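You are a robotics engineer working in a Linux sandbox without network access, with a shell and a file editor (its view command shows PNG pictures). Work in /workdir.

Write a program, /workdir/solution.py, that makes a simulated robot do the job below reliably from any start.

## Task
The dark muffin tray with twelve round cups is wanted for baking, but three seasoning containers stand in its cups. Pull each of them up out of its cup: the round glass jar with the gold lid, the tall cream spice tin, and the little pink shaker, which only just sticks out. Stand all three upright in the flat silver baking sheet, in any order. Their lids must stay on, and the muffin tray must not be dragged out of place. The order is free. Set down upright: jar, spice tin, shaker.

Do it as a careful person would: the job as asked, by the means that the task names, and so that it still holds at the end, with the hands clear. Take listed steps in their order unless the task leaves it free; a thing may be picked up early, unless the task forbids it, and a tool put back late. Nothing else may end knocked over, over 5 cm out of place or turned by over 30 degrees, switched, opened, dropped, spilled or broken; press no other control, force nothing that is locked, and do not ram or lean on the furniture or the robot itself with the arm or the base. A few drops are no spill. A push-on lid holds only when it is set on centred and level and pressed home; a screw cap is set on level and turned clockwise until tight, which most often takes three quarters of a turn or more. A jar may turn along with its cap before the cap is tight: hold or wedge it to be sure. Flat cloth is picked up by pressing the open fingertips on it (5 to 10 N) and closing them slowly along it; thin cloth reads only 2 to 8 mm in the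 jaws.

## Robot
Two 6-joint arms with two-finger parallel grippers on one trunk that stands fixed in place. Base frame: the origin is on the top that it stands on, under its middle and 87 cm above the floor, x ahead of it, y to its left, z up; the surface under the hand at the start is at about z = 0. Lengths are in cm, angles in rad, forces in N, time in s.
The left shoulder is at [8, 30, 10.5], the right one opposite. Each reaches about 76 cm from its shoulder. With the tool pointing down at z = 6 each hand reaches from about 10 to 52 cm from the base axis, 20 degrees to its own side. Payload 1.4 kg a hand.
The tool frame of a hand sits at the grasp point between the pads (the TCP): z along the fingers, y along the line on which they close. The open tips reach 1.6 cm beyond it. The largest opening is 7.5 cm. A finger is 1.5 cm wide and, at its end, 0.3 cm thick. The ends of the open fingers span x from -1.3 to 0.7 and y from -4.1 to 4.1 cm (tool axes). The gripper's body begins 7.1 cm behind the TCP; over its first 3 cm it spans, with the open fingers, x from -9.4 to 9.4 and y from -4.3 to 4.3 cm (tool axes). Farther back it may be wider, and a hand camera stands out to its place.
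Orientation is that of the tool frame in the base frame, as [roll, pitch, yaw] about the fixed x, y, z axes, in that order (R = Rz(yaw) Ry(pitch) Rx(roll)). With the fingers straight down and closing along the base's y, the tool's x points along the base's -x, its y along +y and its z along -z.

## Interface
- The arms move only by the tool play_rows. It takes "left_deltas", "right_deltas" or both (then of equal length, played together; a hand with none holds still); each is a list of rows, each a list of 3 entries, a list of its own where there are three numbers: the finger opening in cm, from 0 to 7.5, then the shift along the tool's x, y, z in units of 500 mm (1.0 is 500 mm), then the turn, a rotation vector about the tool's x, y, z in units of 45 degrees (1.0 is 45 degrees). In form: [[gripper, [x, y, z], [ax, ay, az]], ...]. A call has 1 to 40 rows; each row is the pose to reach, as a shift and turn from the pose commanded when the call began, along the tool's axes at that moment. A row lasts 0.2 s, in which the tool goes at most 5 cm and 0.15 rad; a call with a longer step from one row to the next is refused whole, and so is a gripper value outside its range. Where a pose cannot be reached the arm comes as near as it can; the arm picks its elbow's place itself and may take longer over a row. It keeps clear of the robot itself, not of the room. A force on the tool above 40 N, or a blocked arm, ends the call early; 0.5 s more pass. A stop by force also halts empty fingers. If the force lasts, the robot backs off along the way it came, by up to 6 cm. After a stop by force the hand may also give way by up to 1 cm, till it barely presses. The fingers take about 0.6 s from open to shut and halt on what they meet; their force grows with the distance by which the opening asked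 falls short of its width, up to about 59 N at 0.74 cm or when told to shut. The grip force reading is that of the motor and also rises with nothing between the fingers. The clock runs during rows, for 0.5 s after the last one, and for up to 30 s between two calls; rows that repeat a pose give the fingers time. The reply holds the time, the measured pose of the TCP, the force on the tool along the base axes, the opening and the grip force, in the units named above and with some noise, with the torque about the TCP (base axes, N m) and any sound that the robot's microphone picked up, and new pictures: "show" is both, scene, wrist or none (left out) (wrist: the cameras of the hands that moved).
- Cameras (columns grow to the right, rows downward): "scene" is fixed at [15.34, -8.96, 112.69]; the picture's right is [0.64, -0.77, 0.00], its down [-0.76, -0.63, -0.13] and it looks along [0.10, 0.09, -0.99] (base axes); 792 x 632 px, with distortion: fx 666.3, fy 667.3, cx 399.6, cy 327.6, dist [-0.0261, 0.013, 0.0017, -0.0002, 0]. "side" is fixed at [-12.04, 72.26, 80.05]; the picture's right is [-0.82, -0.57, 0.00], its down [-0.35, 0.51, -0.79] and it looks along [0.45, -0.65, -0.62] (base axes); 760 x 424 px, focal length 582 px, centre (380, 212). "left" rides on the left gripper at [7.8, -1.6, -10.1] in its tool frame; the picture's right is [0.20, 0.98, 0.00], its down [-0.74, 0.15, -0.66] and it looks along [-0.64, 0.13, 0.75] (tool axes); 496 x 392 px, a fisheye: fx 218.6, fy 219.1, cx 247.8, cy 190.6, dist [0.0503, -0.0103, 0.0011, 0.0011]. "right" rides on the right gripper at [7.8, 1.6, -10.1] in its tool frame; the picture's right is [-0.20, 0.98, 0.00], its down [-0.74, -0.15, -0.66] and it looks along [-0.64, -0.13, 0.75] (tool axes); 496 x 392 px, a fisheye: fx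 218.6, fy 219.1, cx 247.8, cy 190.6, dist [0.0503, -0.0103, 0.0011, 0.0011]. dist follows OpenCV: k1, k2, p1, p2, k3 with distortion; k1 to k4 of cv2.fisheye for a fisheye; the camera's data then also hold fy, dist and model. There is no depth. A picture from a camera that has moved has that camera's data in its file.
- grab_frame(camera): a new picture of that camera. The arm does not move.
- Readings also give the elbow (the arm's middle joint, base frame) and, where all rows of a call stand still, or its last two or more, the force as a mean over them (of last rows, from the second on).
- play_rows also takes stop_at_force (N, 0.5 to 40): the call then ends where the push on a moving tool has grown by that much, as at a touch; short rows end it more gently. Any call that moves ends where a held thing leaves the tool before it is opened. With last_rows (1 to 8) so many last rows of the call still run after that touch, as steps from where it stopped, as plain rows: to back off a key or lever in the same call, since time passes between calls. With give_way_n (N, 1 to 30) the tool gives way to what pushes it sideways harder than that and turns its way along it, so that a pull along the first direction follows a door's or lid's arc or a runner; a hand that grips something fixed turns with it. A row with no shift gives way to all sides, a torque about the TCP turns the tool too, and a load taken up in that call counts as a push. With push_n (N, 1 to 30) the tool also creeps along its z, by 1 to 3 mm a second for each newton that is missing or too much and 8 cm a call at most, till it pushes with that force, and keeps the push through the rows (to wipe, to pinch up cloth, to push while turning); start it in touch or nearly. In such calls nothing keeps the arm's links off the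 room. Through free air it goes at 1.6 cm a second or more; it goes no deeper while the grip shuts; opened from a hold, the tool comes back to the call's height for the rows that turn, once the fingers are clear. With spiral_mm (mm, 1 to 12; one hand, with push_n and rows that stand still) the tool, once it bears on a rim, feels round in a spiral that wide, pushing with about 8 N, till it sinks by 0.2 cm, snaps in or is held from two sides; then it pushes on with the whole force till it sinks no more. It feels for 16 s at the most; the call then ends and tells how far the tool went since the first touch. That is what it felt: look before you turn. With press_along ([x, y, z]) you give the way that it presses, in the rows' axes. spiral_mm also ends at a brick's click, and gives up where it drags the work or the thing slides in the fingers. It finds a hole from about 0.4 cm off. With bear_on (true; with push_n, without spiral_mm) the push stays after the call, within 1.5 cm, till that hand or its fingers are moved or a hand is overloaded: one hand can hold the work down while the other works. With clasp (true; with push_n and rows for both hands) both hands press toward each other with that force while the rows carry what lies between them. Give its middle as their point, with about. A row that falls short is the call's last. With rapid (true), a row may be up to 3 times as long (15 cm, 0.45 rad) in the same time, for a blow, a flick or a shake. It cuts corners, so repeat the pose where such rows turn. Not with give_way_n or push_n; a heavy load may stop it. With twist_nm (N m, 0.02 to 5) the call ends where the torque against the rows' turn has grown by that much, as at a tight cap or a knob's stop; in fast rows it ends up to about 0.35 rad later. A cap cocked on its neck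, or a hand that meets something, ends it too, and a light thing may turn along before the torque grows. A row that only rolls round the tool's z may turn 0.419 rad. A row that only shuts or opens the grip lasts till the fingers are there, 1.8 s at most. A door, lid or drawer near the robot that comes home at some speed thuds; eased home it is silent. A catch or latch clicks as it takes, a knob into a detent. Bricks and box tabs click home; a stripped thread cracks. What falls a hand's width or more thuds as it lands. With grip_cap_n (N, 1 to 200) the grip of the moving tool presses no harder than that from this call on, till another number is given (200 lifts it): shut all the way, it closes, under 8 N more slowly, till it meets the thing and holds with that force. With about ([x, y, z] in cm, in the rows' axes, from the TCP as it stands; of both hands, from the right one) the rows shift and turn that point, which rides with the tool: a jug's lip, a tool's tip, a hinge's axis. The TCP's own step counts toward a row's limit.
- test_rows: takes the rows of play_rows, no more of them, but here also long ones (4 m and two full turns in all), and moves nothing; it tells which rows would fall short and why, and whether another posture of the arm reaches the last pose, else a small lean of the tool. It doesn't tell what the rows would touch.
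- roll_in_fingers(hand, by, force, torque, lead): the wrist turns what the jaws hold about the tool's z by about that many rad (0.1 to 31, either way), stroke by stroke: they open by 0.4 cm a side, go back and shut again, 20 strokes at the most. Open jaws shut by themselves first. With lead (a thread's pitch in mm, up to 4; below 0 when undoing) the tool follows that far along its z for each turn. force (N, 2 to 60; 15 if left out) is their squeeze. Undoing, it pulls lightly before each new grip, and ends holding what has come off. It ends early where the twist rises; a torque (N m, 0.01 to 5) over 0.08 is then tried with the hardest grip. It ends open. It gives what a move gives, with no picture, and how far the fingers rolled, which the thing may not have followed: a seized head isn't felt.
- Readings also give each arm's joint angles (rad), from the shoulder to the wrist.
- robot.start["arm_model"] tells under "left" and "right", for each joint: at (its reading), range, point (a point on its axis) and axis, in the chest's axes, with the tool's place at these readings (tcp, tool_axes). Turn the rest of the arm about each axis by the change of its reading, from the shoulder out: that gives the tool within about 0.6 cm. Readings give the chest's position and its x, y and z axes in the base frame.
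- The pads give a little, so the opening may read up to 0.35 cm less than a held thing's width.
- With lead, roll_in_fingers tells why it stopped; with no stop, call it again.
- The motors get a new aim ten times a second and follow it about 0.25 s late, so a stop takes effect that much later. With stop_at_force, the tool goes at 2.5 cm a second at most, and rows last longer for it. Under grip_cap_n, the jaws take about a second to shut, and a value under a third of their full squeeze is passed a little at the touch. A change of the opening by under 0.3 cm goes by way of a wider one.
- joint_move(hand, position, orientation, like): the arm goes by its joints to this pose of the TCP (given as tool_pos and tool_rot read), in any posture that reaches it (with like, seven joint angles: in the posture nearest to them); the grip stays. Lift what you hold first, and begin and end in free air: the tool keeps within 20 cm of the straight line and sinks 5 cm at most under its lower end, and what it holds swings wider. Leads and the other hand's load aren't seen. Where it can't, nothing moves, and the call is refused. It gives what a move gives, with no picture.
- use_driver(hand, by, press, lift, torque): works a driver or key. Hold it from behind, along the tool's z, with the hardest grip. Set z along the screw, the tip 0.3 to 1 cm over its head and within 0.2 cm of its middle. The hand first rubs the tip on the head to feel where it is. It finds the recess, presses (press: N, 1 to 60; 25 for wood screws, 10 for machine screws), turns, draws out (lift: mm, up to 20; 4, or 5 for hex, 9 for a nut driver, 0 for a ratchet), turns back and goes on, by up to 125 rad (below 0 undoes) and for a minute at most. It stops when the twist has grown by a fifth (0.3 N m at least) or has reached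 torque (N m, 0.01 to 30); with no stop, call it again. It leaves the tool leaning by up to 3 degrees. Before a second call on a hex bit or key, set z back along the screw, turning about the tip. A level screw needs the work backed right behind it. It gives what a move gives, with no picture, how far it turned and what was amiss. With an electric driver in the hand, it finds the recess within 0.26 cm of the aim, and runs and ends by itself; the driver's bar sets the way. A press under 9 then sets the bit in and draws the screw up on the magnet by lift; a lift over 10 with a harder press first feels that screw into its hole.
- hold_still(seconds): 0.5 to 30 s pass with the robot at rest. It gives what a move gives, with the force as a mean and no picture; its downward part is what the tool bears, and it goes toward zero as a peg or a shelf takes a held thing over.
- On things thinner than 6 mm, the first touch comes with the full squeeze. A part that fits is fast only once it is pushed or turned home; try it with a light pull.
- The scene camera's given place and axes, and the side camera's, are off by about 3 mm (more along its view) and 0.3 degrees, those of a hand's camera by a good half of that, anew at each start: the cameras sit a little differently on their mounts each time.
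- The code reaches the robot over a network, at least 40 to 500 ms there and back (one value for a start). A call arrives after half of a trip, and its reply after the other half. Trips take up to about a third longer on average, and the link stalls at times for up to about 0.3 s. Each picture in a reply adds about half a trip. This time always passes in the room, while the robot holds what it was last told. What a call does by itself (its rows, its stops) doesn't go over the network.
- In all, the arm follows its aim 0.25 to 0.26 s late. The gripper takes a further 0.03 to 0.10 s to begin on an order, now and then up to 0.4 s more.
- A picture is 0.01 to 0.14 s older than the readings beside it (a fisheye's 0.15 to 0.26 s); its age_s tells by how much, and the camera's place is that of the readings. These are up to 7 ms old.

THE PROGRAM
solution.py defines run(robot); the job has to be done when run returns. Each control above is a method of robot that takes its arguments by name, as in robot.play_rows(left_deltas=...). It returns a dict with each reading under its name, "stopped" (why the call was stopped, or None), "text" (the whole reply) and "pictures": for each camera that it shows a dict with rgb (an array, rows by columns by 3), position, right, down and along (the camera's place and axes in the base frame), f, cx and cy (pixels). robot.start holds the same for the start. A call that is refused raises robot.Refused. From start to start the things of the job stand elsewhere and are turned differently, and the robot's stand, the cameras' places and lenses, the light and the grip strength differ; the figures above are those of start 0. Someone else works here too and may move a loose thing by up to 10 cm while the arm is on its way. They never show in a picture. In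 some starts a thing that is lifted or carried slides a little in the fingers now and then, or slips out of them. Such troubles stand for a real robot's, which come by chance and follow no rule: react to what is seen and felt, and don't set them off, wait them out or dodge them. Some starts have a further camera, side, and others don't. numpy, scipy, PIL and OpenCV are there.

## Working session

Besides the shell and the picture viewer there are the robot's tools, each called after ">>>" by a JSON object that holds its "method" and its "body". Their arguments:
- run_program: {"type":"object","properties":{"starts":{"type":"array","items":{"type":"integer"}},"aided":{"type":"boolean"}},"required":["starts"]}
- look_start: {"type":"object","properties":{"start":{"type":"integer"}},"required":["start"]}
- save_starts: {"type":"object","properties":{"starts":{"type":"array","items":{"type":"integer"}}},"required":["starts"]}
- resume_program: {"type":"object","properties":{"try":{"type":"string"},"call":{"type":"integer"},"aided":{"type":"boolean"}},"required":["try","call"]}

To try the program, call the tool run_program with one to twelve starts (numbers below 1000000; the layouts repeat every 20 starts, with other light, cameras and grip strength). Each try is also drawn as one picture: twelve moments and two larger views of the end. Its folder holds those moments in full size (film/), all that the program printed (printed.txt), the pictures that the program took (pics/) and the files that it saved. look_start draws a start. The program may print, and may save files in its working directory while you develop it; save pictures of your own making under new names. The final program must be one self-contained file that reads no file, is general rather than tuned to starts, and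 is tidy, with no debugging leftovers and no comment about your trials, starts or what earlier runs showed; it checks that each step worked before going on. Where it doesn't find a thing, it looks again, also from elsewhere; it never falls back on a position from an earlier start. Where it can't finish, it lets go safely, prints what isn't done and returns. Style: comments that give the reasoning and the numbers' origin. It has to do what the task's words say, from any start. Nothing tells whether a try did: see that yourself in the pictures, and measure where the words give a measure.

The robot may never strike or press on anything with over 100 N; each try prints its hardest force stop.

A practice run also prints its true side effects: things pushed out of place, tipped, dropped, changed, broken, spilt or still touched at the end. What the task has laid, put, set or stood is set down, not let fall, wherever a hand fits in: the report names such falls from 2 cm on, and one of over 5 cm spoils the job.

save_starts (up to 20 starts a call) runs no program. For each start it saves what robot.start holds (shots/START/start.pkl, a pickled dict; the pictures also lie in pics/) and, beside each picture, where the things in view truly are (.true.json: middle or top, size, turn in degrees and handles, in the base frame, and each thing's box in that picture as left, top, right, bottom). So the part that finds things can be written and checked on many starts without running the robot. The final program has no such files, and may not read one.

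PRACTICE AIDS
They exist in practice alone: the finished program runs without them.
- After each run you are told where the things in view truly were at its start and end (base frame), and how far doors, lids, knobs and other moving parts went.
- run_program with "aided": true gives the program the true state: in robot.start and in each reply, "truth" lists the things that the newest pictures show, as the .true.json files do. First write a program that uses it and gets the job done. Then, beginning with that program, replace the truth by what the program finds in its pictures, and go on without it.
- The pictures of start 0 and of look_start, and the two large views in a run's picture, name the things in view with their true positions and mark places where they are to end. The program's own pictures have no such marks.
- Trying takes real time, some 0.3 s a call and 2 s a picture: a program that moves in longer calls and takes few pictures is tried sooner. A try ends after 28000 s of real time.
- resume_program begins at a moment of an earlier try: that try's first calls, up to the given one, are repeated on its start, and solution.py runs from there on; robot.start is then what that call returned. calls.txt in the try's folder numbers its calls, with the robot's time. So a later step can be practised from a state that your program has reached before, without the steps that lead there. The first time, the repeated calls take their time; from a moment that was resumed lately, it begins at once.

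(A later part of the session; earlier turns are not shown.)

```bash
cd /workdir && cat src/p4_act.py
```

```text
# ------------------------------------------------------------------ moving a hand

GRIP = 60.0          # glass, tin and hard plastic bear the full squeeze; a cap makes the jaws close slowly
BRISK, STEADY, GENTLE = 3.5, 2.5, 1.0      # cm a row: empty in the open, carrying, and close to things
FEELER = 0.4         # a step when feeling for a surface; friction would swallow a shorter one


class Trouble(Exception):
    """A step did not turn out as planned."""


@contextmanager
def going_on():
    """Report a trouble, and go on after the block."""
    try:
        yield
    except Trouble as trouble:
        print(f"Trouble: {trouble}.")


class Hand:
    def __init__(self, robot, side):
        self.robot, self.side, self.reply = robot, side, robot.start
        self.arm = Linkage(side, robot.start)
        self.order = FULL_OPENING      # what the jaws are told
        self.parked = self.heard_pop = False

    @property
    def read(self):
        return tool_reading(self.reply, self.side)

    @property
    def pose(self):
        return self.arm.as_true(self.read)

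    @property
    def opening(self):
        return self.reply[f"{self.side}_opening"]

    @property
    def borne(self):
        """The upward force on the tool."""
        return self.reply[f"{self.side}_contact_force"][2]

    def holds(self):
        """Whether there is something between the jaws. A grip that has gone slack is shut again first."""
        if self.order == 0 and self.reply[f"{self.side}_gripper_force"] < GRIP / 3:
            self.set_jaws(0)
        return self.order == 0 and self.opening > 1.5

    def play(self, goals, **options):
        """A row for each goal, given as it should read. The rows count from where the tool was last
        told to be, so taking them from where it is makes up for the sag of the soft joints."""
        steps = self.read.inverse() @ goals
        turns = Rotation.from_matrix(steps.axes).as_rotvec() / (45 * DEG)
        rows = [[float(self.order), (shift / 50).tolist(), turn.tolist()] for shift, turn in zip(steps.at, turns)]
        try:
            self.reply = self.robot.play_rows(**{f"{self.side}_deltas": rows}, **options)
        except self.robot.Refused as refusal:
            raise Trouble(f"a move was refused: {refusal}")
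        dev_step(self, goals[-1])  # DEV
        self.parked, heard = False, str(self.reply.get("heard"))
        if "pop" in heard or "snap" in heard:       # a lid pops as it comes loose, and snaps as it goes home
            self.heard_pop = heard.rfind("pop") > heard.rfind("snap")
        if self.reply["stopped"]:
            raise Trouble(f"the {self.side} hand was stopped: {self.reply['stopped']}")

    def follow(self, way, pace):
        """Go to a pose, or along many, easing in and out."""
        now = self.pose
        at = np.concatenate([[now.at], way.at.reshape(-1, 3)])
        axes = Rotation.from_matrix(np.concatenate([[now.axes], way.axes.reshape(-1, 3, 3)]))
        # A row may go 5 cm or turn 0.15 rad, so a radian counts as 35 cm.
        lengths = np.maximum(np.linalg.norm(np.diff(at, axis=0), axis=1), 35 * (axes[:-1].inv() * axes[1:]).magnitude())
        run = np.concatenate([[0], np.cumsum(lengths + 1e-6)])
        share = np.linspace(0, 1, int(1.4 * run[-1] / pace) + 3)[1:]
        marks = np.minimum(share - 0.4 * np.sin(2 * np.pi * share) / (2 * np.pi), 1) * run[-1]
        goals = self.arm.as_read(Pose(np.stack([np.interp(marks, run, at[:, k]) for k in range(3)], -1),
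                                      Slerp(run, axes)(marks).as_matrix()))
        while len(goals.at):
            self.play(goals[:40])
            # A row that is out of reach ends the call, but those after it may well be in reach again.
            nearest = np.linalg.norm(goals.at[:40] - self.read.at, axis=1).argmin()
            goals = goals[nearest + 1 if "out of reach" in self.reply["text"] else 40:]
        if np.linalg.norm(self.pose.at - at[-1]) > 3:
            raise Trouble(f"the {self.side} hand fell short of its goal")

    def step_down(self):
        """One feeling step, with a row of rest after it. Tells how far the tool sank."""
        before = self.read
        self.play(before[None][[0, 0, 0]].shifted(np.outer((0.5, 1, 1), -UP * FEELER)))
        return before.at[2] - self.read.at[2]

    def feel_down(self, depth):
        """Step down, by `depth` at most, till the tool or its load bears on something. Tells whether it does.

        Where the arm is stiff a touch shows as force, and where it is soft as a step that comes short.
        A millimetre short counts as a newton; friction alone brings the two to less than 3.
        """
        forces = [self.borne]
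        for _ in range(round(depth / FEELER)):
            short = FEELER - self.step_down()
            if self.borne - np.median(forces) + 10 * short > 4:
                return True
            forces.append(self.borne)
        return False

    def set_jaws(self, opening):
        self.order = opening
        self.play(self.read[None][[0] * 6], grip_cap_n=GRIP)

    def picture(self, mask_fingers=True):
        picture = Picture(self.robot.grab_frame(camera=self.side)["pictures"][self.side])
        cover_own_hand(picture, self.read, self.opening if mask_fingers else None)
        picture.pose = self.pose @ self.read.inverse() @ picture.pose
        return picture

    def look(self, world):
        """A picture whose place is put right by the tray or the sheet in it. The arm learns from that too."""
        picture, before = self.picture(), self.pose
        terms = self.arm.error_terms(self.read)
        spread = np.sqrt(np.diag(terms @ self.arm.doubt @ terms.T)) + (0.2, 0.2, 0.2, 0.01, 0.01, 0.01)
        match = match_flats(picture, world, before.at, spread)
        if match:
            true = match.motion.inverse() @ before
            error = np.append(true.at - before.at, turn_between(before.axes, true.axes))
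            dev('look', '%.2f' % match.support, np.round(error[:3], 2), np.round(error[3:] / DEG, 1))  # DEV
            self.arm.learn(self.read, error, match.information)
            picture.pose = self.pose @ before.inverse() @ picture.pose
        else:  # DEV
            dev('look FAILED')  # DEV
        return picture


def out_from(arm, bearing, distance, z, lean):
    """Tool poses at a bearing and a distance from the arm's base, leaning outward."""
    bearing, distance, z = np.broadcast_arrays(bearing, distance, z)
    return leaning(np.append(arm.base, 0) + distance[..., None] * about_z(bearing)[..., 0] + z[..., None] * UP, bearing, lean)


def legs(way, longest):
    """A way cut into pieces of about the same length."""
    run = np.cumsum(np.linalg.norm(np.diff(way.at, axis=0, prepend=way.at[:1]), axis=1))
    piece = np.floor(run / (run[-1] + 1e-6) * np.ceil(run[-1] / longest))
    return [way[piece == number] for number in np.unique(piece)]


# ------------------------------------------------------------------ the job

HIGH = 23.0          # a hand up here is well clear of the tallest container, which ends at 13.2
ATTEMPTS = 5         # at each thing
# A thing that has slid down in the fingers would drag, so the hand looks at it after this much of the way.
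# The heavy jar slides farthest.
LEG = {JAR: 10.0, TIN: 25.0, SHAKER: 25.0}
# Pinched higher than this, a thing would be held by its lid after one more slide, so it is gripped anew.
HIGHEST_PINCH = {JAR: 6.4, TIN: 8.2, SHAKER: 3.3}


def is_done(kind, world):
    """Whether a thing stands upright, wholly on the sheet's floor."""
    pose = world.things[kind]
    return tilt_of(pose) < 8 * DEG and outside(world.sheet.local(pose.place(skin(kind)[:8])), SHEET_FLOOR_HALF).max() < 0.3


class Job:
    def __init__(self, robot):
        self.robot = robot
        self.hands = {side: Hand(robot, side) for side in ("left", "right")}
        self.world = World(NOWHERE, NOWHERE)
        self.unseen, self.loose_lids = set(KINDS), set()
        self.first_scene = None

    # -------------------------------------------------------------- moving an empty hand

    def travel(self, hand, goal):
        way = route(hand.arm, hand.pose, goal, FULL_OPENING, self.world)[1]
        if way is None:
            raise Trouble(f"the {hand.side} hand has no free way")
        hand.follow(way, BRISK)

    def travel_high(self, hand, goal):
        """Go to a pose up high. While something is unaccounted for, only the way by straight up is sure to be free."""
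        arm, now = hand.arm, hand.pose
        way = None if self.unseen else route(arm, now, goal, FULL_OPENING, self.world)[1]
        raised = out_from(arm, arm.bearing(now.at), min(arm.distance(now.at), 45), HIGH, 40 * DEG)
        hand.follow(way or arc(arm, raised, goal, np.linspace(0, 1, 20), [0])[0], BRISK)

    def park(self, but=None):
        """Swing the arms out to their sides, out of each other's way and of the scene camera's."""
        for hand in self.hands.values():
            if hand is not but and not hand.parked:
                self.travel_high(hand, out_from(hand.arm, hand.arm.sign * 80 * DEG, 28.0, HIGH, 40 * DEG))
                hand.parked = True

    def overlook(self, hand, place):
        """Look down on a place with a hand's camera, which sees best some 15 cm beyond the hand."""
        arm = hand.arm
        self.park(but=hand)
        distance, lean = (grid.ravel() for grid in np.meshgrid(np.arange(20, 47, 2), np.arange(15, 46, 5) * DEG))
        poses = out_from(arm, np.clip(arm.bearing(place), -60 * DEG, 60 * DEG), distance, HIGH, lean)
        reserve, yaw, gap = gaps(arm, poses, FULL_OPENING, self.world)
        cost = strain(reserve - 2, yaw, gap - 2) + 0.1 * np.abs(arm.distance(place) - 15 - distance) + 5 * lean
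        if np.isfinite(cost).any():
            self.travel_high(hand, poses[cost.argmin()])
        return hand.look(self.world)

    # -------------------------------------------------------------- looking

    def fixed_picture(self, camera="scene"):
        picture = Picture(self.robot.grab_frame(camera=camera)["pictures"][camera])
        for hand in self.hands.values():
            cover_arm(picture, hand.arm, hand.pose)
        return picture

    def other_views(self, place):
        """Pictures from one viewpoint after another: of this place from close by, and then of the whole counter."""
        hands = sorted(self.hands.values(), key=lambda hand: hand.arm.distance(place))
        yield self.overlook(hands[0], place)
        if "side" in self.robot.start["pictures"]:
            side = self.fixed_picture("side")
            match = match_flats(side, self.world, self.world.tray.at, (0.6, 0.6, 0.4, 0.006, 0.006, 0.006))
            side.pose = match.motion.inverse() @ side.pose if match else side.pose
            yield side
        for hand in hands:
            for y in (0, 25, 50):
                yield self.overlook(hand, np.array([35.0, hand.arm.sign * y, 0]))
                if y == 0:
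                    yield self.fixed_picture()      # the arm is no longer over what it may have hidden

    def follow_flats(self, pictures):
        """Find the tray and the sheet anew. Tells whether both were seen, and whether either has moved."""
        old = self.world
        tray = find_flat(pictures, TRAY_OUTLINE, old.tray)
        sheet = find_flat(pictures, SHEET_OUTLINE, old.sheet, tray or old.tray)
        self.world = old.with_flats(tray or old.tray, sheet or old.sheet)
        moved = not (close_to(old.tray, self.world.tray, 0.8, 2 * DEG) and close_to(old.sheet, self.world.sheet, 0.8, 2 * DEG))
        return bool(tray and sheet), moved

    def locate(self, kind, scene):
        """Find a thing. The view from afar is trusted only where it shows it clearly, in a cup or where it was left."""
        fit = find_thing([scene], kind, self.world, thorough=False)
        dev('quick', kind.name, 'q %.2f' % fit.quality, np.round(fit.pose.at, 1), dev_error(self, kind, fit.pose))  # DEV
        if fit.quality < SURE or tilt_of(fit.pose) > STANDS:
            self.unseen.add(kind)
            for picture in self.other_views(find_thing([scene], kind, self.world).pose.at):
                fit = find_thing([scene, picture], kind, self.world)
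                dev('close', kind.name, 'q %.2f' % fit.quality, np.round(fit.pose.at, 1), dev_error(self, kind, fit.pose))  # DEV
                if fit.quality > LIKELY:
                    break
        if fit.quality > LIKELY:
            self.world.things[kind] = fit.pose
            self.unseen.discard(kind)

    def survey(self):
        """Find everything, from as many places as that takes. The scene camera's picture sets the measure."""
        self.park()
        scene = self.fixed_picture()
        scene.earlier, self.first_scene = self.first_scene, self.first_scene or scene
        pictures = itertools.chain([scene], self.other_views(np.array([35.0, 0, 0])))
        if not any(self.follow_flats(so_far)[0] for so_far in itertools.accumulate([picture] for picture in pictures)):
            raise Trouble("the muffin tray or the baking sheet is nowhere to be seen")
        for kind in KINDS:
            self.locate(kind, scene)
        dev_world(self)  # DEV

    # -------------------------------------------------------------- taking

    def take(self, hand, move):
        """Close in on a thing, looking twice on the way, and grip it."""
        kind = move.kind
        self.park(but=hand)
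        hand.order = move.opening
        dev_tag('pre')  # DEV
        self.travel(hand, (self.world.things[kind] @ move.grip).backed(LOOK_BACK))
        scene = self.fixed_picture()
        if self.follow_flats([scene])[1]:
            raise Trouble("the tray or the sheet has been moved")
        for back in (5.5, 1.0):
            picture, guess = hand.look(self.world), self.world.things[kind]
            spread = (0.3, 0.3, 0.1, 0.03, 0.03, 0.06) if tilt_of(guess) < STANDS else (0.4, 0.4, 0.3, 0.06, 0.06, 0.06)
            fit = refine([scene, picture], kind, guess, self.world, spread)
            dev('thing', 'q %.2f' % fit.quality, dev_error(self, kind, fit.pose))  # DEV
            if fit.quality < LIKELY / 2:
                raise Trouble(f"the {kind.name} is not where it was")
            pose = self.world.things[kind] = fit.pose
            dev_tag('mid' if back > 2 else 'in')  # DEV
            hand.follow((pose @ move.grip).backed(back), 1.5 if back > 2 else GENTLE)
        hand.follow(pose @ move.grip, GENTLE / 2)
        dev_tag('grip')  # DEV
        hand.set_jaws(0)
        # The pads give, so the opening reads up to 0.35 cm less than the width.
        if not (hand.holds() and move.width - 0.8 < hand.opening < move.width + 0.7):
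            raise Trouble(f"the jaws closed to {hand.opening:.1f} cm on the {kind.name}")

    def check_hold(self, hand, move):
        """Bring the move's grip up to date, for the thing may have slid or swung in the fingers."""
        if not hand.holds():
            raise Trouble(f"the {move.kind.name} has slipped out")
        tool = hand.pose
        pose = pose_in_hand(hand.picture(mask_fingers=False), move.kind, tool, tool @ move.grip.inverse(), self.world)
        self.world.things[move.kind], move.grip = pose, pose.inverse() @ tool
        dev('held', np.round(move.grip.at, 1), 'tilt %d' % (tilt_of(pose) / DEG), dev_error(self, move.kind, pose))  # DEV

    # -------------------------------------------------------------- carrying and setting down

    def way_to_spot(self, hand, move):
        """The way to over the move's spot. It gets another if that no longer suits the grip or the sheet."""
        others, pose = self.world.without(move.kind), hand.pose @ move.grip.inverse()
        if move.spot and np.isfinite(station_cost(hand.arm, move.kind, move.spot, move.grip, move.parting, others)):
            way = carry_route(move, hand.pose, others)[1]
            if way:
                return way
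        spots = spots_for(move.kind, others, pose.at, move.interim)
        # Where the arm can't hold it quite upright, a little lean will do: it rocks back onto its foot.
        for share in (0, -0.4, 0.4, -0.7, 0.7):
            for found in with_routes(releases(replace(move, cost=0), *spots, others, share * move.safe_lean), pose, others):
                move.spot, way = found.spot, carry_route(found, hand.pose, others)[1]
                dev('new spot', np.round(move.spot.at, 1), share)  # DEV
                if way:
                    return way
        raise Trouble(f"there is no way to stand the {move.kind.name} down")

    def keeps_its_place(self, hand, move, way, pace):
        """Take the held thing along a way, leg by leg, for as long as it stays put in the fingers."""
        kind, grip = move.kind, move.grip
        for leg in legs(way, LEG[kind]):
            hand.follow(leg, pace)
            self.check_hold(hand, move)
            if not move.interim and move.grip.backed(-PINCH).at[2] > HIGHEST_PINCH[kind]:
                raise Trouble(f"the {kind.name} has slid down too far to be carried on")
            if not close_to(grip, move.grip, 0.8, 7 * DEG):
                return False
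        return True

    def carry(self, hand, move):
        """Lift the held thing straight up, take it to just over its spot, and see that the sheet is still there."""
        for _ in range(6):
            dev_tag('lift')  # DEV
            rise = lift_needed(self.world, hand.pose.place(move.load))
            if rise > 0.7 and not self.keeps_its_place(hand, move, hand.pose.shifted(UP * rise)[None], GENTLE):
                continue
            dev_tag('carry')  # DEV
            if self.keeps_its_place(hand, move, self.way_to_spot(hand, move), STEADY):
                if not self.follow_flats([self.fixed_picture()])[1]:
                    return
                move.spot = None
        raise Trouble(f"the {move.kind.name} does not come to rest over its spot")

    def lower(self, hand, move):
        """Lower the held thing onto its spot. The hand keeps its attitude, which is known to be in reach."""
        dev_tag('down')  # DEV
        pose = hand.pose @ move.grip.inverse()
        # The hand's height and the thing's place in it are each known to about 0.6 cm.
        hand.follow(hand.pose.shifted(middle_of(move.kind, move.spot).at + UP * 1.6 - middle_of(move.kind, pose).at), GENTLE)
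        if not hand.feel_down(4.8):
            raise Trouble(f"the {move.kind.name} does not touch down")

    def stand(self, hand, move):
        """Bring the held thing to its spot, and let go once it is sure to stay upright."""
        for _ in range(3):
            self.carry(hand, move)
            self.lower(hand, move)
            self.check_hold(hand, move)
            pose, ground = self.world.things[move.kind], move.spot.at[2]
            if tilt_of(pose) < move.safe_lean and pose.place(skin(move.kind))[:, 2].min() < ground + 1.3:
                self.world.things[move.kind] = standing(*pose.at[:2], ground, pose.yaw)
                hand.set_jaws(move.parting)
                return
        raise Trouble(f"the {move.kind.name} keeps coming down askew")

    def stand_nearby(self, hand, move):
        move.spot, move.interim = None, True
        self.check_hold(hand, move)
        self.stand(hand, move)

    def lay_down(self, hand, move):
        """Bring the thing as it is to just over whatever is below, so that it does not fall."""
        pose = hand.pose @ move.grip.inverse()
        rest = let_down(move.kind, middle_of(move.kind, pose), self.world)
        hand.follow(hand.pose.shifted(rest.at + UP * HOVER - pose.at), GENTLE)

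    def press_lid(self, hand, kind):
        """Press a lid that has popped home again, with the shut fingertips."""
        dev_tag('press')  # DEV
        pose = self.world.things[kind]
        tips = leaning(pose.at + UP * (kind.height + 3), hand.arm.bearing(pose.at), np.arange(15, 61, 5) * DEG)
        tools = tips.backed(FINGER_TIPS)
        cost = strain(*gaps(hand.arm, tools, FULL_OPENING, self.world)) + 0.5 * np.arange(len(tools.at))
        if tilt_of(pose) > STANDS or not np.isfinite(cost).any():
            raise Trouble(f"the lid of the {kind.name} can't be pressed")
        hand.order, above = FULL_OPENING, tools[cost.argmin()]
        self.travel(hand, above)
        hand.set_jaws(0)
        hand.feel_down(3.6)
        for _ in range(4):       # it goes home at about 12 N
            if hand.heard_pop and hand.borne < 16:
                hand.step_down()
        hand.follow(above, GENTLE)
        hand.set_jaws(FULL_OPENING)

    # -------------------------------------------------------------- all of it

    def transfer(self, move):
        """One attempt at one thing. Whatever comes of it, the hand ends empty and clear of it."""
        hand, kind = self.hands[move.arm.side], move.kind
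        dev('==', kind.name, hand.side, 'lean %d' % (np.arccos(-(self.world.things[kind] @ move.grip).axes[2, 2]) / DEG), 'w', move.width, 'interim' * move.interim)  # DEV
        hand.heard_pop = kind in self.loose_lids
        with going_on():
            self.take(hand, move)
            steps = (self.stand, self.stand_nearby) if tilt_of(move.spot) < STANDS else (self.carry,)
            for step in (*steps, self.lay_down):
                with going_on():
                    if hand.holds():
                        step(hand, move)
        with going_on():
            dev_tag('back')  # DEV
            close_by = hand.order == 0 or from_thing(kind, self.world.things[kind], hand.pose.at) < 4
            if hand.order == 0:
                self.world.things[kind] = hand.pose @ move.grip.inverse()      # where to look for it first
                hand.set_jaws(move.opening)
            if close_by:
                hand.follow(hand.pose.backed(LOOK_BACK), 1.5)
            if hand.heard_pop:
                self.press_lid(hand, kind)
        self.loose_lids = self.loose_lids | {kind} if hand.heard_pop else self.loose_lids - {kind}

    def next_move(self, kinds):
        """The first move of the best plan. A thing that no arm can take all the way goes part of it, or is turned round."""
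        arms = [hand.arm for hand in self.hands.values()]
        moves = plan(arms, kinds, self.world)
        moves = moves or [move for kind in kinds for move in moves_for(arms, kind, self.world, interim=True)]
        toppled = [kind for kind in kinds if tilt_of(self.world.things[kind]) > STANDS]
        moves = moves or sorted((move for kind in toppled for arm in arms for move in turning_moves(arm, kind, self.world)),
                                key=lambda move: move.cost)
        return moves[0] if moves else None

    def left_to_do(self):
        return [kind for kind in KINDS if kind in self.unseen or not is_done(kind, self.world)]

    def work(self):
        dev_tag('survey')  # DEV
        self.survey()
        # A hand is up to 2 cm and 6 degrees from where it reads. A look at the tray tells by how much.
        for hand in self.hands.values():
            dev_tag('over')  # DEV
            with going_on():
                self.overlook(hand, self.world.tray.at)
        attempts = dict.fromkeys(KINDS, 0)
        while move := self.next_move([k for k in self.left_to_do() if k not in self.unseen and attempts[k] < ATTEMPTS]):
            attempts[move.kind] += 1
            self.transfer(move)
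            dev_tag('survey')  # DEV
            with going_on():
                self.park()
            self.survey()
        self.park()


def run(robot):
    robot = dev_begin(robot)  # DEV
    job = Job(robot)
    try:
        job.work()
    except Trouble as trouble:
        print(f"Giving up: {trouble}.")
    except Exception:  # DEV
        dev_crash()  # DEV
    for kind in job.left_to_do():
        print(f"Not done: the {kind.name} " + ("is not to be found." if kind in job.unseen else "does not stand on the baking sheet."))
    for kind in job.loose_lids:
        print(f"Not done: the lid of the {kind.name} has come loose.")
    dev_end(job)  # DEV
```

```bash
cd /workdir && cat src/p1_base.py
```

```text
"""Move the jar, the spice tin and the shaker from the muffin tray to the baking sheet.

Lengths are in cm, angles in rad, forces in N; places are in the base frame.
"""
import itertools
from contextlib import contextmanager
from dataclasses import dataclass, field, replace
from functools import cached_property

import cv2
import numpy as np
from scipy.ndimage import gaussian_filter1d, maximum_filter1d, median_filter, uniform_filter1d
from scipy.spatial.transform import Rotation, Slerp

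UP = np.array([0.0, 0.0, 1.0])
DEG = np.pi / 180

# ------------------------------------------------------------------ the things

# Measured sizes of the muffin tray (four by three conical cups) and of the baking sheet.
TRAY_HALF, TRAY_CORNER, TRAY_TOP = (17.5, 13.25), 2.5, 3.3
CUPS = np.array([(u, v) for u in (-12, -4, 4, 12) for v in (-8.25, 0, 8.25)])
CUP_RIM, CUP_SEAT = 3.5, 3.0       # the jar and the tin are too wide to sink below the seat
CUP_WALL = (2.5, 3.05, CUP_RIM), (0.4, CUP_SEAT, TRAY_TOP)      # radii and their heights
SHEET_HALF, SHEET_CORNER, SHEET_TOP = (19.5, 13.5), 2.3, 1.8
SHEET_FLOOR_HALF, SHEET_FLOOR = (17.75, 11.75), 0.4
SHEET_WALL = (-1.75, -1.4, -0.6), (SHEET_FLOOR, 0.7, SHEET_TOP)      # distances from its outer edge and their heights


@dataclass(frozen=True, eq=False)
class Kind:
    name: str
    half: tuple        # half length and half width of the body
    height: float      # with the lid
    lid: float         # height of the lid
    rounding: float    # rounded edges show this far inside the box or the cylinder
    is_round: bool
    hold: float        # the pads pinch it this high over its foot
    short: float       # and this far short of its axis
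    play: float        # how much wider than the body the jaws open on the way in
    lean: float        # best lean of the fingers from straight down


# The pads reach 2.5 to 3 cm up from where they pinch, and they pop a push-on lid if they bear on it.
# So the tin is held low, with nearly 3 cm to slide before they meet its brim, and with their middle on its
# axis so that it slides without swinging. The shaker is held deep in its cup, by steep fingers that fit in
# beside it. The jar is held at the height of its weight, with its lid just clear of the gripper's body.
JAR = Kind("jar", (3.1, 3.1), 10.2, 1.2, 0.1, True, 5.0, 0.0, 1.3, 45 * DEG)
TIN = Kind("spice tin", (2.5, 1.75), 9.6, 0.5, 0.1, False, 3.2, 0.75, 3.0, 30 * DEG)
SHAKER = Kind("shaker", (1.7, 1.4), 4.7, 0.5, 0.0, False, 1.7, -0.1, 0.9, 15 * DEG)
KINDS = (JAR, TIN, SHAKER)
STANDS = 20 * DEG       # a thing that leans more than this has toppled


def about_z(angle):
    """Rotation matrices about the vertical."""
    cos, sin = np.cos(angle), np.sin(angle)
    return np.stack([cos, -sin, 0 * cos, sin, cos, 0 * cos, 0 * cos, 0 * cos, 0 * cos + 1], -1).reshape(np.shape(angle) + (3, 3))


def turned(rotvec):
    return Rotation.from_rotvec(np.reshape(rotvec, (-1, 3))).as_matrix().reshape(np.shape(rotvec) + (3,))


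def turn_between(start, end):
    """Rotation vector, in base axes, that takes the axes `start` to `end`."""
    return Rotation.from_matrix(end @ start.T).as_rotvec()


def wrap(angle):
    return (angle + np.pi) % (2 * np.pi) - np.pi


@dataclass
class Pose:
    """A place and axes (columns). Both may have leading dimensions, for many poses at once."""
    at: np.ndarray
    axes: np.ndarray

    def __getitem__(self, index):
        return Pose(self.at[index], self.axes[index])

    def __matmul__(self, other):
        return Pose(self.at + (self.axes @ other.at[..., None])[..., 0], self.axes @ other.axes)

    def inverse(self):
        back = np.swapaxes(self.axes, -1, -2)
        return Pose(-(back @ self.at[..., None])[..., 0], back)

    def place(self, points):
        """Points given in this frame, in the base frame."""
        return points @ np.swapaxes(self.axes, -1, -2) + self.at[..., None, :]

    def local(self, points):
        """Points of the base frame, in this (single) frame."""
        return (points - self.at) @ self.axes

    def shifted(self, by):
        return Pose(self.at + by, self.axes)

    def backed(self, by):
        """Moved back along its own z."""
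        return Pose(self.at - by * self.axes[..., 2], self.axes)

    @property
    def yaw(self):
        return np.arctan2(self.axes[..., 1, 0], self.axes[..., 0, 0])


def standing(x, y, z, yaw):
    x, y, z, yaw = np.broadcast_arrays(x, y, z, yaw)
    return Pose(np.stack([x, y, z], -1).astype(float), about_z(yaw))


def leaning(at, heading, lean):
    """Tool poses whose jaws close level and whose fingers lean from straight down toward `heading`."""
    heading, lean, _ = np.broadcast_arrays(heading, lean, np.asarray(at)[..., 0])
    ch, sh, cl, sl = np.cos(heading), np.sin(heading), np.cos(lean), np.sin(lean)
    columns = ([-cl * ch, -cl * sh, -sl], [-sh, ch, 0 * ch], [sl * ch, sl * sh, -cl])
    axes = np.stack([np.stack(c, -1) for c in columns], -1)
    return Pose(np.broadcast_to(at, heading.shape + (3,)).astype(float), axes)


NOWHERE = standing(-1000, 0, 0, 0)       # for what has not been seen yet


def close_to(pose, other, distance, angle):
    return np.linalg.norm(pose.at - other.at) < distance and np.linalg.norm(turn_between(pose.axes, other.axes)) < angle


@dataclass
class World:
    """Where things are. A thing's frame lies in the middle of its foot, with x along its length."""
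    tray: Pose
    sheet: Pose
    things: dict = field(default_factory=dict)

    def without(self, kind):
        return replace(self, things={k: p for k, p in self.things.items() if k is not kind})

    def with_thing(self, kind, pose):
        return replace(self, things={**self.things, kind: pose})

    def with_flats(self, tray, sheet):
        """The tray and the sheet in new places. What stands on them goes along."""
        things = dict(self.things)
        for before, now, half in ((self.tray, tray, TRAY_HALF), (self.sheet, sheet, SHEET_HALF)):
            things.update({kind: now @ before.inverse() @ pose for kind, pose in self.things.items()
                           if outside(before.local(pose.at), half) < 0})
        return World(tray, sheet, things)


def outside(points, half):
    """Distance of points from a rectangle round the origin, negative inside."""
    dx, dy = np.abs(points[..., 0]) - half[0], np.abs(points[..., 1]) - half[1]
    return joined(dx, dy)


def joined(a, b):
    """Signed distance from a body, given the signed distances along two crossing directions."""
    return np.hypot(np.maximum(a, 0), np.maximum(b, 0)) + np.minimum(np.maximum(a, b), 0)


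def from_thing(kind, pose, points):
    q = pose.local(points)
    side = np.hypot(q[..., 0], q[..., 1]) - kind.half[0] if kind.is_round else outside(q, kind.half)
    return joined(side, np.abs(q[..., 2] - kind.height / 2) - kind.height / 2)


def skin(kind, rings=5):
    """Rings of eight points round a thing, from its foot to its top."""
    angle = np.arange(8) * np.pi / 4
    ring = np.stack([np.cos(angle), np.sin(angle)], -1)
    ring = (ring if kind.is_round else np.round(ring)) * kind.half
    return np.array([(x, y, z) for z in np.linspace(0, kind.height, rings) for x, y in ring])


def middle_of(kind, pose):
    return Pose(pose.at + pose.axes[..., 2] * kind.height / 2, pose.axes)


def tilt_of(pose):
    return np.arccos(np.clip(pose.axes[..., 2, 2], -1, 1))


def from_ground(world, points):
    """Distance from the counter, the sheet's rim and the tray, the latter taken as a solid block."""
    z = points[..., 2]
    tray = joined(outside(world.tray.local(points), TRAY_HALF), z - TRAY_TOP)
    rim_half = (SHEET_HALF[0] - SHEET_FLOOR_HALF[0]) / 2
    rim = joined(np.abs(outside(world.sheet.local(points), SHEET_HALF) + rim_half) - rim_half, z - SHEET_TOP)
    return np.minimum(np.minimum(tray, rim), z - SHEET_FLOOR)


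def ground_height(world, points):
    """What a thing comes to rest on under these points."""
    in_tray, off_sheet = world.tray.local(points), outside(world.sheet.local(points), SHEET_HALF)
    column = np.clip(np.floor(in_tray[..., 0] / 8) * 8 + 4, -12, 12)
    row = np.clip(np.round(in_tray[..., 1] / 8.25), -1, 1) * 8.25
    off_cup = np.hypot(in_tray[..., 0] - column, in_tray[..., 1] - row)
    return np.select([off_sheet < 0, outside(in_tray, TRAY_HALF) < 0], [np.interp(off_sheet, *SHEET_WALL), np.interp(off_cup, *CUP_WALL)])


def let_down(kind, middles, world):
    """Poses of a thing, given those of its middle, moved straight down or up till it touches the ground."""
    poses = middles.backed(kind.height / 2)
    points = poses.place(skin(kind, 11))
    return poses.shifted(UP * (ground_height(world, points) - points[..., 2]).max(-1)[..., None])


def settled(kind, poses, world):
    """Many poses, each let down and tipped step by step to where its middle lies lowest: where it would rest.

    What has an end in a cup is only let down, as it may be wedged there at any angle.
    """
    middles, rows = middle_of(kind, poses), np.arange(len(poses.at))
    points = let_down(kind, middles, world).place(skin(kind))
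    loose = ~((points[..., 2] < TRAY_TOP - 0.05) & (outside(world.tray.local(points), TRAY_HALF) < 0)).any(1)
    for step in np.array([16, 16, 16, 8, 8, 4, 2, 1]) * DEG:
        level = np.swapaxes(middles.axes, 1, 2) * (1, 1, 0)      # it tips about those of its axes that lie level
        tips = turned(step * loose[:, None, None] * np.concatenate([0 * level[:, :1], level, -level], 1))
        trials = middle_of(kind, let_down(kind, Pose(middles.at[:, None], tips @ middles.axes[:, None]), world))
        middles = trials[rows, (trials.at[..., 2] + 0.01 * (np.arange(7) > 0)).argmin(1)]
    return middles.backed(kind.height / 2)


def from_things(world, points):
    gap = np.full(points.shape[:-1], np.inf)
    for kind, pose in world.things.items():
        gap = np.minimum(gap, from_thing(kind, pose, points))
    return gap


# ------------------------------------------------------------------ the arms

FULL_OPENING = 7.5
FINGER_TIPS = 1.6      # beyond the TCP
PINCH = 0.9            # the pads press hardest near their tips, this far beyond the TCP
MAST_RADIUS, SHOULDER_RADIUS = 5.5, 6.0      # the trunk at the origin and the arms' own mounts


def finger_corners(opening):
    """The corners of each finger and points along its outer edge, in tool axes."""
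    one = np.array([(0.7, 0, 1.6), (-1.3, 0, 1.6), (-1.3, 0.3, 1.6), *np.linspace((0.7, 0.3, 1.6), (0.7, 1.2, -1.5), 12),
                    (0.7, 3.1, -5.6), (0.7, 2.8, -7.1), (0.7, 0, -7.1), (-7.5, 0, -7.1)]) + (0, opening / 2, 0)
    return np.array([one, one * (1, -1, 1)])


def tool_reading(reply, side):
    return Pose(np.array(reply[f"{side}_tool_pos"]), Rotation.from_euler("xyz", reply[f"{side}_tool_rot"]).as_matrix())


class Linkage:
    """One arm: a base turn, three parallel pitch joints, a wrist yaw and a roll whose axes cross."""

    def __init__(self, side, start):
        model, chest = start["arm_model"][side], np.array(start["chest position"])
        point, axis = np.array(model["point"]) + chest, np.array(model["axis"])
        self.side, self.sign = side, 1 if side == "left" else -1
        self.base = point[0, :2]
        self.shoulder = np.linalg.norm(point[1, :2] - self.base), point[1, 2]
        forearm = point[4] - point[3]
        cross = point[6] + axis[6] * ((point[5] - point[6]) @ axis[6])
        self.links = [np.linalg.norm(v) for v in (point[3] - point[1], forearm, cross - point[4])]
        self.cross = np.array(model["tool_axes"]) @ (cross - model["tcp"] - chest)
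        # The forearm is cranked: it does not point the way that the joint readings add up to.
        self.crank = model["at"][1] + model["at"][3] - np.arctan2(np.linalg.norm(forearm[:2]), forearm[2])
        self.limits = np.array(model["range"])[[1, 3, 4, 5, 6]]
        # The readings err as if each joint's zero were off by a degree or two, and besides by small
        # shifts of the base and of the tool. These twelve numbers are learnt from the hand's camera.
        self.offsets = np.zeros(12)
        self.doubt = np.diag(np.square([1.7 * DEG] * 6 + [0.7, 0.7, 0.15] + [0.2] * 3))
        self.home = self.joint_motions(tool_reading(start, side))[:3]

    def bearing(self, at):
        return np.arctan2(at[..., 1] - self.base[1], at[..., 0] - self.base[0])

    def distance(self, at):
        return np.linalg.norm(at[..., :2] - self.base, axis=-1)

    def solve(self, tool):
        """For tool poses: the reserve to the limits of reach (cm), the wrist's yaw and the joints' places."""
        upper, fore, short = self.links
        cross = tool.at + tool.axes @ self.cross
        bearing = self.bearing(cross)
        out = about_z(bearing)[..., 0]
        across = np.cross(UP, out)
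        x, z = tool.axes[..., 0], tool.axes[..., 2]
        yaw = np.arcsin(np.clip((z * across).sum(-1), -1, 1))
        pitch = np.arctan2((z * out).sum(-1), z[..., 2]) % (2 * np.pi)

        def pointing(angle):
            return out * np.sin(angle)[..., None] + UP * np.cos(angle)[..., None]

        shoulder = np.append(self.base, self.shoulder[1]) + out * self.shoulder[0]
        wrist = cross - short * pointing(pitch)
        span = np.linalg.norm(wrist - shoulder, axis=-1)
        bend = np.arccos(np.clip((span ** 2 - upper ** 2 - fore ** 2) / (2 * upper * fore), -1, 1))
        raised = (np.arctan2(((wrist - shoulder) * out).sum(-1), (wrist - shoulder)[..., 2])
                  - np.arctan2(fore * np.sin(bend), upper + fore * np.cos(bend)))
        unrolled = np.cross(across, pointing(pitch))
        roll = np.arctan2((x * np.cross(z, unrolled)).sum(-1), (x * unrolled).sum(-1))
        joints = np.stack([raised, bend + self.crank, pitch - raised - bend - self.crank, yaw + np.pi / 2, roll], -1)
        to_limit = np.minimum(joints - self.limits[:, 0], self.limits[:, 1] - joints).min(-1)
        # An angle counts by the arc that it moves the tool through, on a lever of about 15 cm.
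        reserve = np.minimum(upper + fore - span, 15 * np.minimum(to_limit, 110 * DEG - np.abs(bearing)))
        return reserve, yaw, np.stack([shoulder, shoulder + upper * pointing(raised), wrist, cross], -2)

    def joint_motions(self, tool):
        """The tool's shift and turn (rows) for a small turn of each joint (columns)."""
        shoulder, elbow, wrist, cross = np.moveaxis(self.solve(tool)[2], -2, 0)
        across = about_z(self.bearing(cross))[..., 1]
        base = 0 * cross + np.append(self.base, 0)
        axes = np.stack([0 * cross + UP, across, across, across, np.cross(across, cross - wrist) / self.links[2],
                         tool.axes[..., 2]], -2)
        levers = tool.at[..., None, :] - np.stack([base, shoulder, elbow, wrist, cross, cross], -2)
        return np.swapaxes(np.concatenate([np.cross(axes, levers), axes], -1), -1, -2)

    def error_terms(self, tool):
        """How the tool's error depends on the offsets. Its place reads about true where the arm starts."""
        terms = np.zeros(tool.at.shape[:-1] + (6, 12))
        terms[..., :6] = self.joint_motions(tool)
        terms[..., :3, :6] -= self.home
        terms[..., :3, 6:9], terms[..., :3, 9:] = np.eye(3), tool.axes
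        return terms

    def corrected(self, tool, near, sign):
        error = sign * self.error_terms(near) @ self.offsets
        return Pose(tool.at + error[..., :3], turned(error[..., 3:]) @ tool.axes)

    def as_true(self, read):
        return self.corrected(read, read, 1)

    def as_read(self, true):
        return self.corrected(true, self.corrected(true, true, -1), -1)

    def learn(self, read, error, information):
        """A Kalman update by the error that is left at this pose, as the hand's camera has measured it."""
        # Sag and friction add about a millimetre and a third of a degree from one pose to the next.
        self.doubt = self.doubt + np.diag(np.square([0.2 * DEG] * 6 + [0.1] * 6))
        terms = self.error_terms(read)
        self.doubt = np.linalg.inv(np.linalg.inv(self.doubt) + terms.T @ information @ terms)
        self.offsets = self.offsets + self.doubt @ terms.T @ information @ error

    def hand_balls(self):
        """Balls (x, y, z, radius in tool axes) that cover the gripper's body, its motor and its camera."""
        body = [(x, y, -8.6, 1.7) for x in (0, -4, -8) for y in (-3.3, 0, 3.3)]
        motor = [(-4.4, 0, z, 3.4) for z in (-12, -16)]
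        camera = [(7.8, -1.6 * self.sign, -10.1, 2.0), (5, -1.1 * self.sign, -11.5, 1.2), (2, -0.5 * self.sign, -13, 1.2)]
        return np.array(body + motor + camera)

    @staticmethod
    def finger_balls(opening):
        """The same for the fingers: thin at the tips, ribbed and broad toward the body."""
        one = np.array([(-0.3, 0.1, 0.9, 0.8), (-0.4, 0.4, -1.2, 1.0), (-0.5, 1.0, -3.6, 1.3), (-0.5, 1.6, -6.2, 1.6),
                        (-3.5, 0.3, -3.5, 1.0), (-6.5, 0.3, -6.2, 1.0)]) + (0, opening / 2, 0, 0)
        return np.concatenate([one, one * (1, -1, 1, 1)])

    @staticmethod
    def arm_balls(joints):
        """Centres and radii of balls along the upper arm, the forearm, the wrist and the motor that juts from it."""
        share = np.array([0.25, 0.5, 0.75, 1.0])[:, None]
        centres = [joints[..., k, None, :] * (1 - share) + joints[..., k + 1, None, :] * share for k in range(3)]
        shoulder, _, wrist, cross = np.moveaxis(joints[..., None, :], -3, 0)
        jut = np.cross(cross - wrist, np.cross(UP, cross - shoulder))
        centres.append(cross + jut / np.linalg.norm(jut, axis=-1, keepdims=True) * [[4.5], [7.5]])
        return np.concatenate(centres, -2), np.array([4, 4, 4.5, 6, 5, 4, 4, 5, 4.5, 4.5, 4.5, 4.5, 4, 4])
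```

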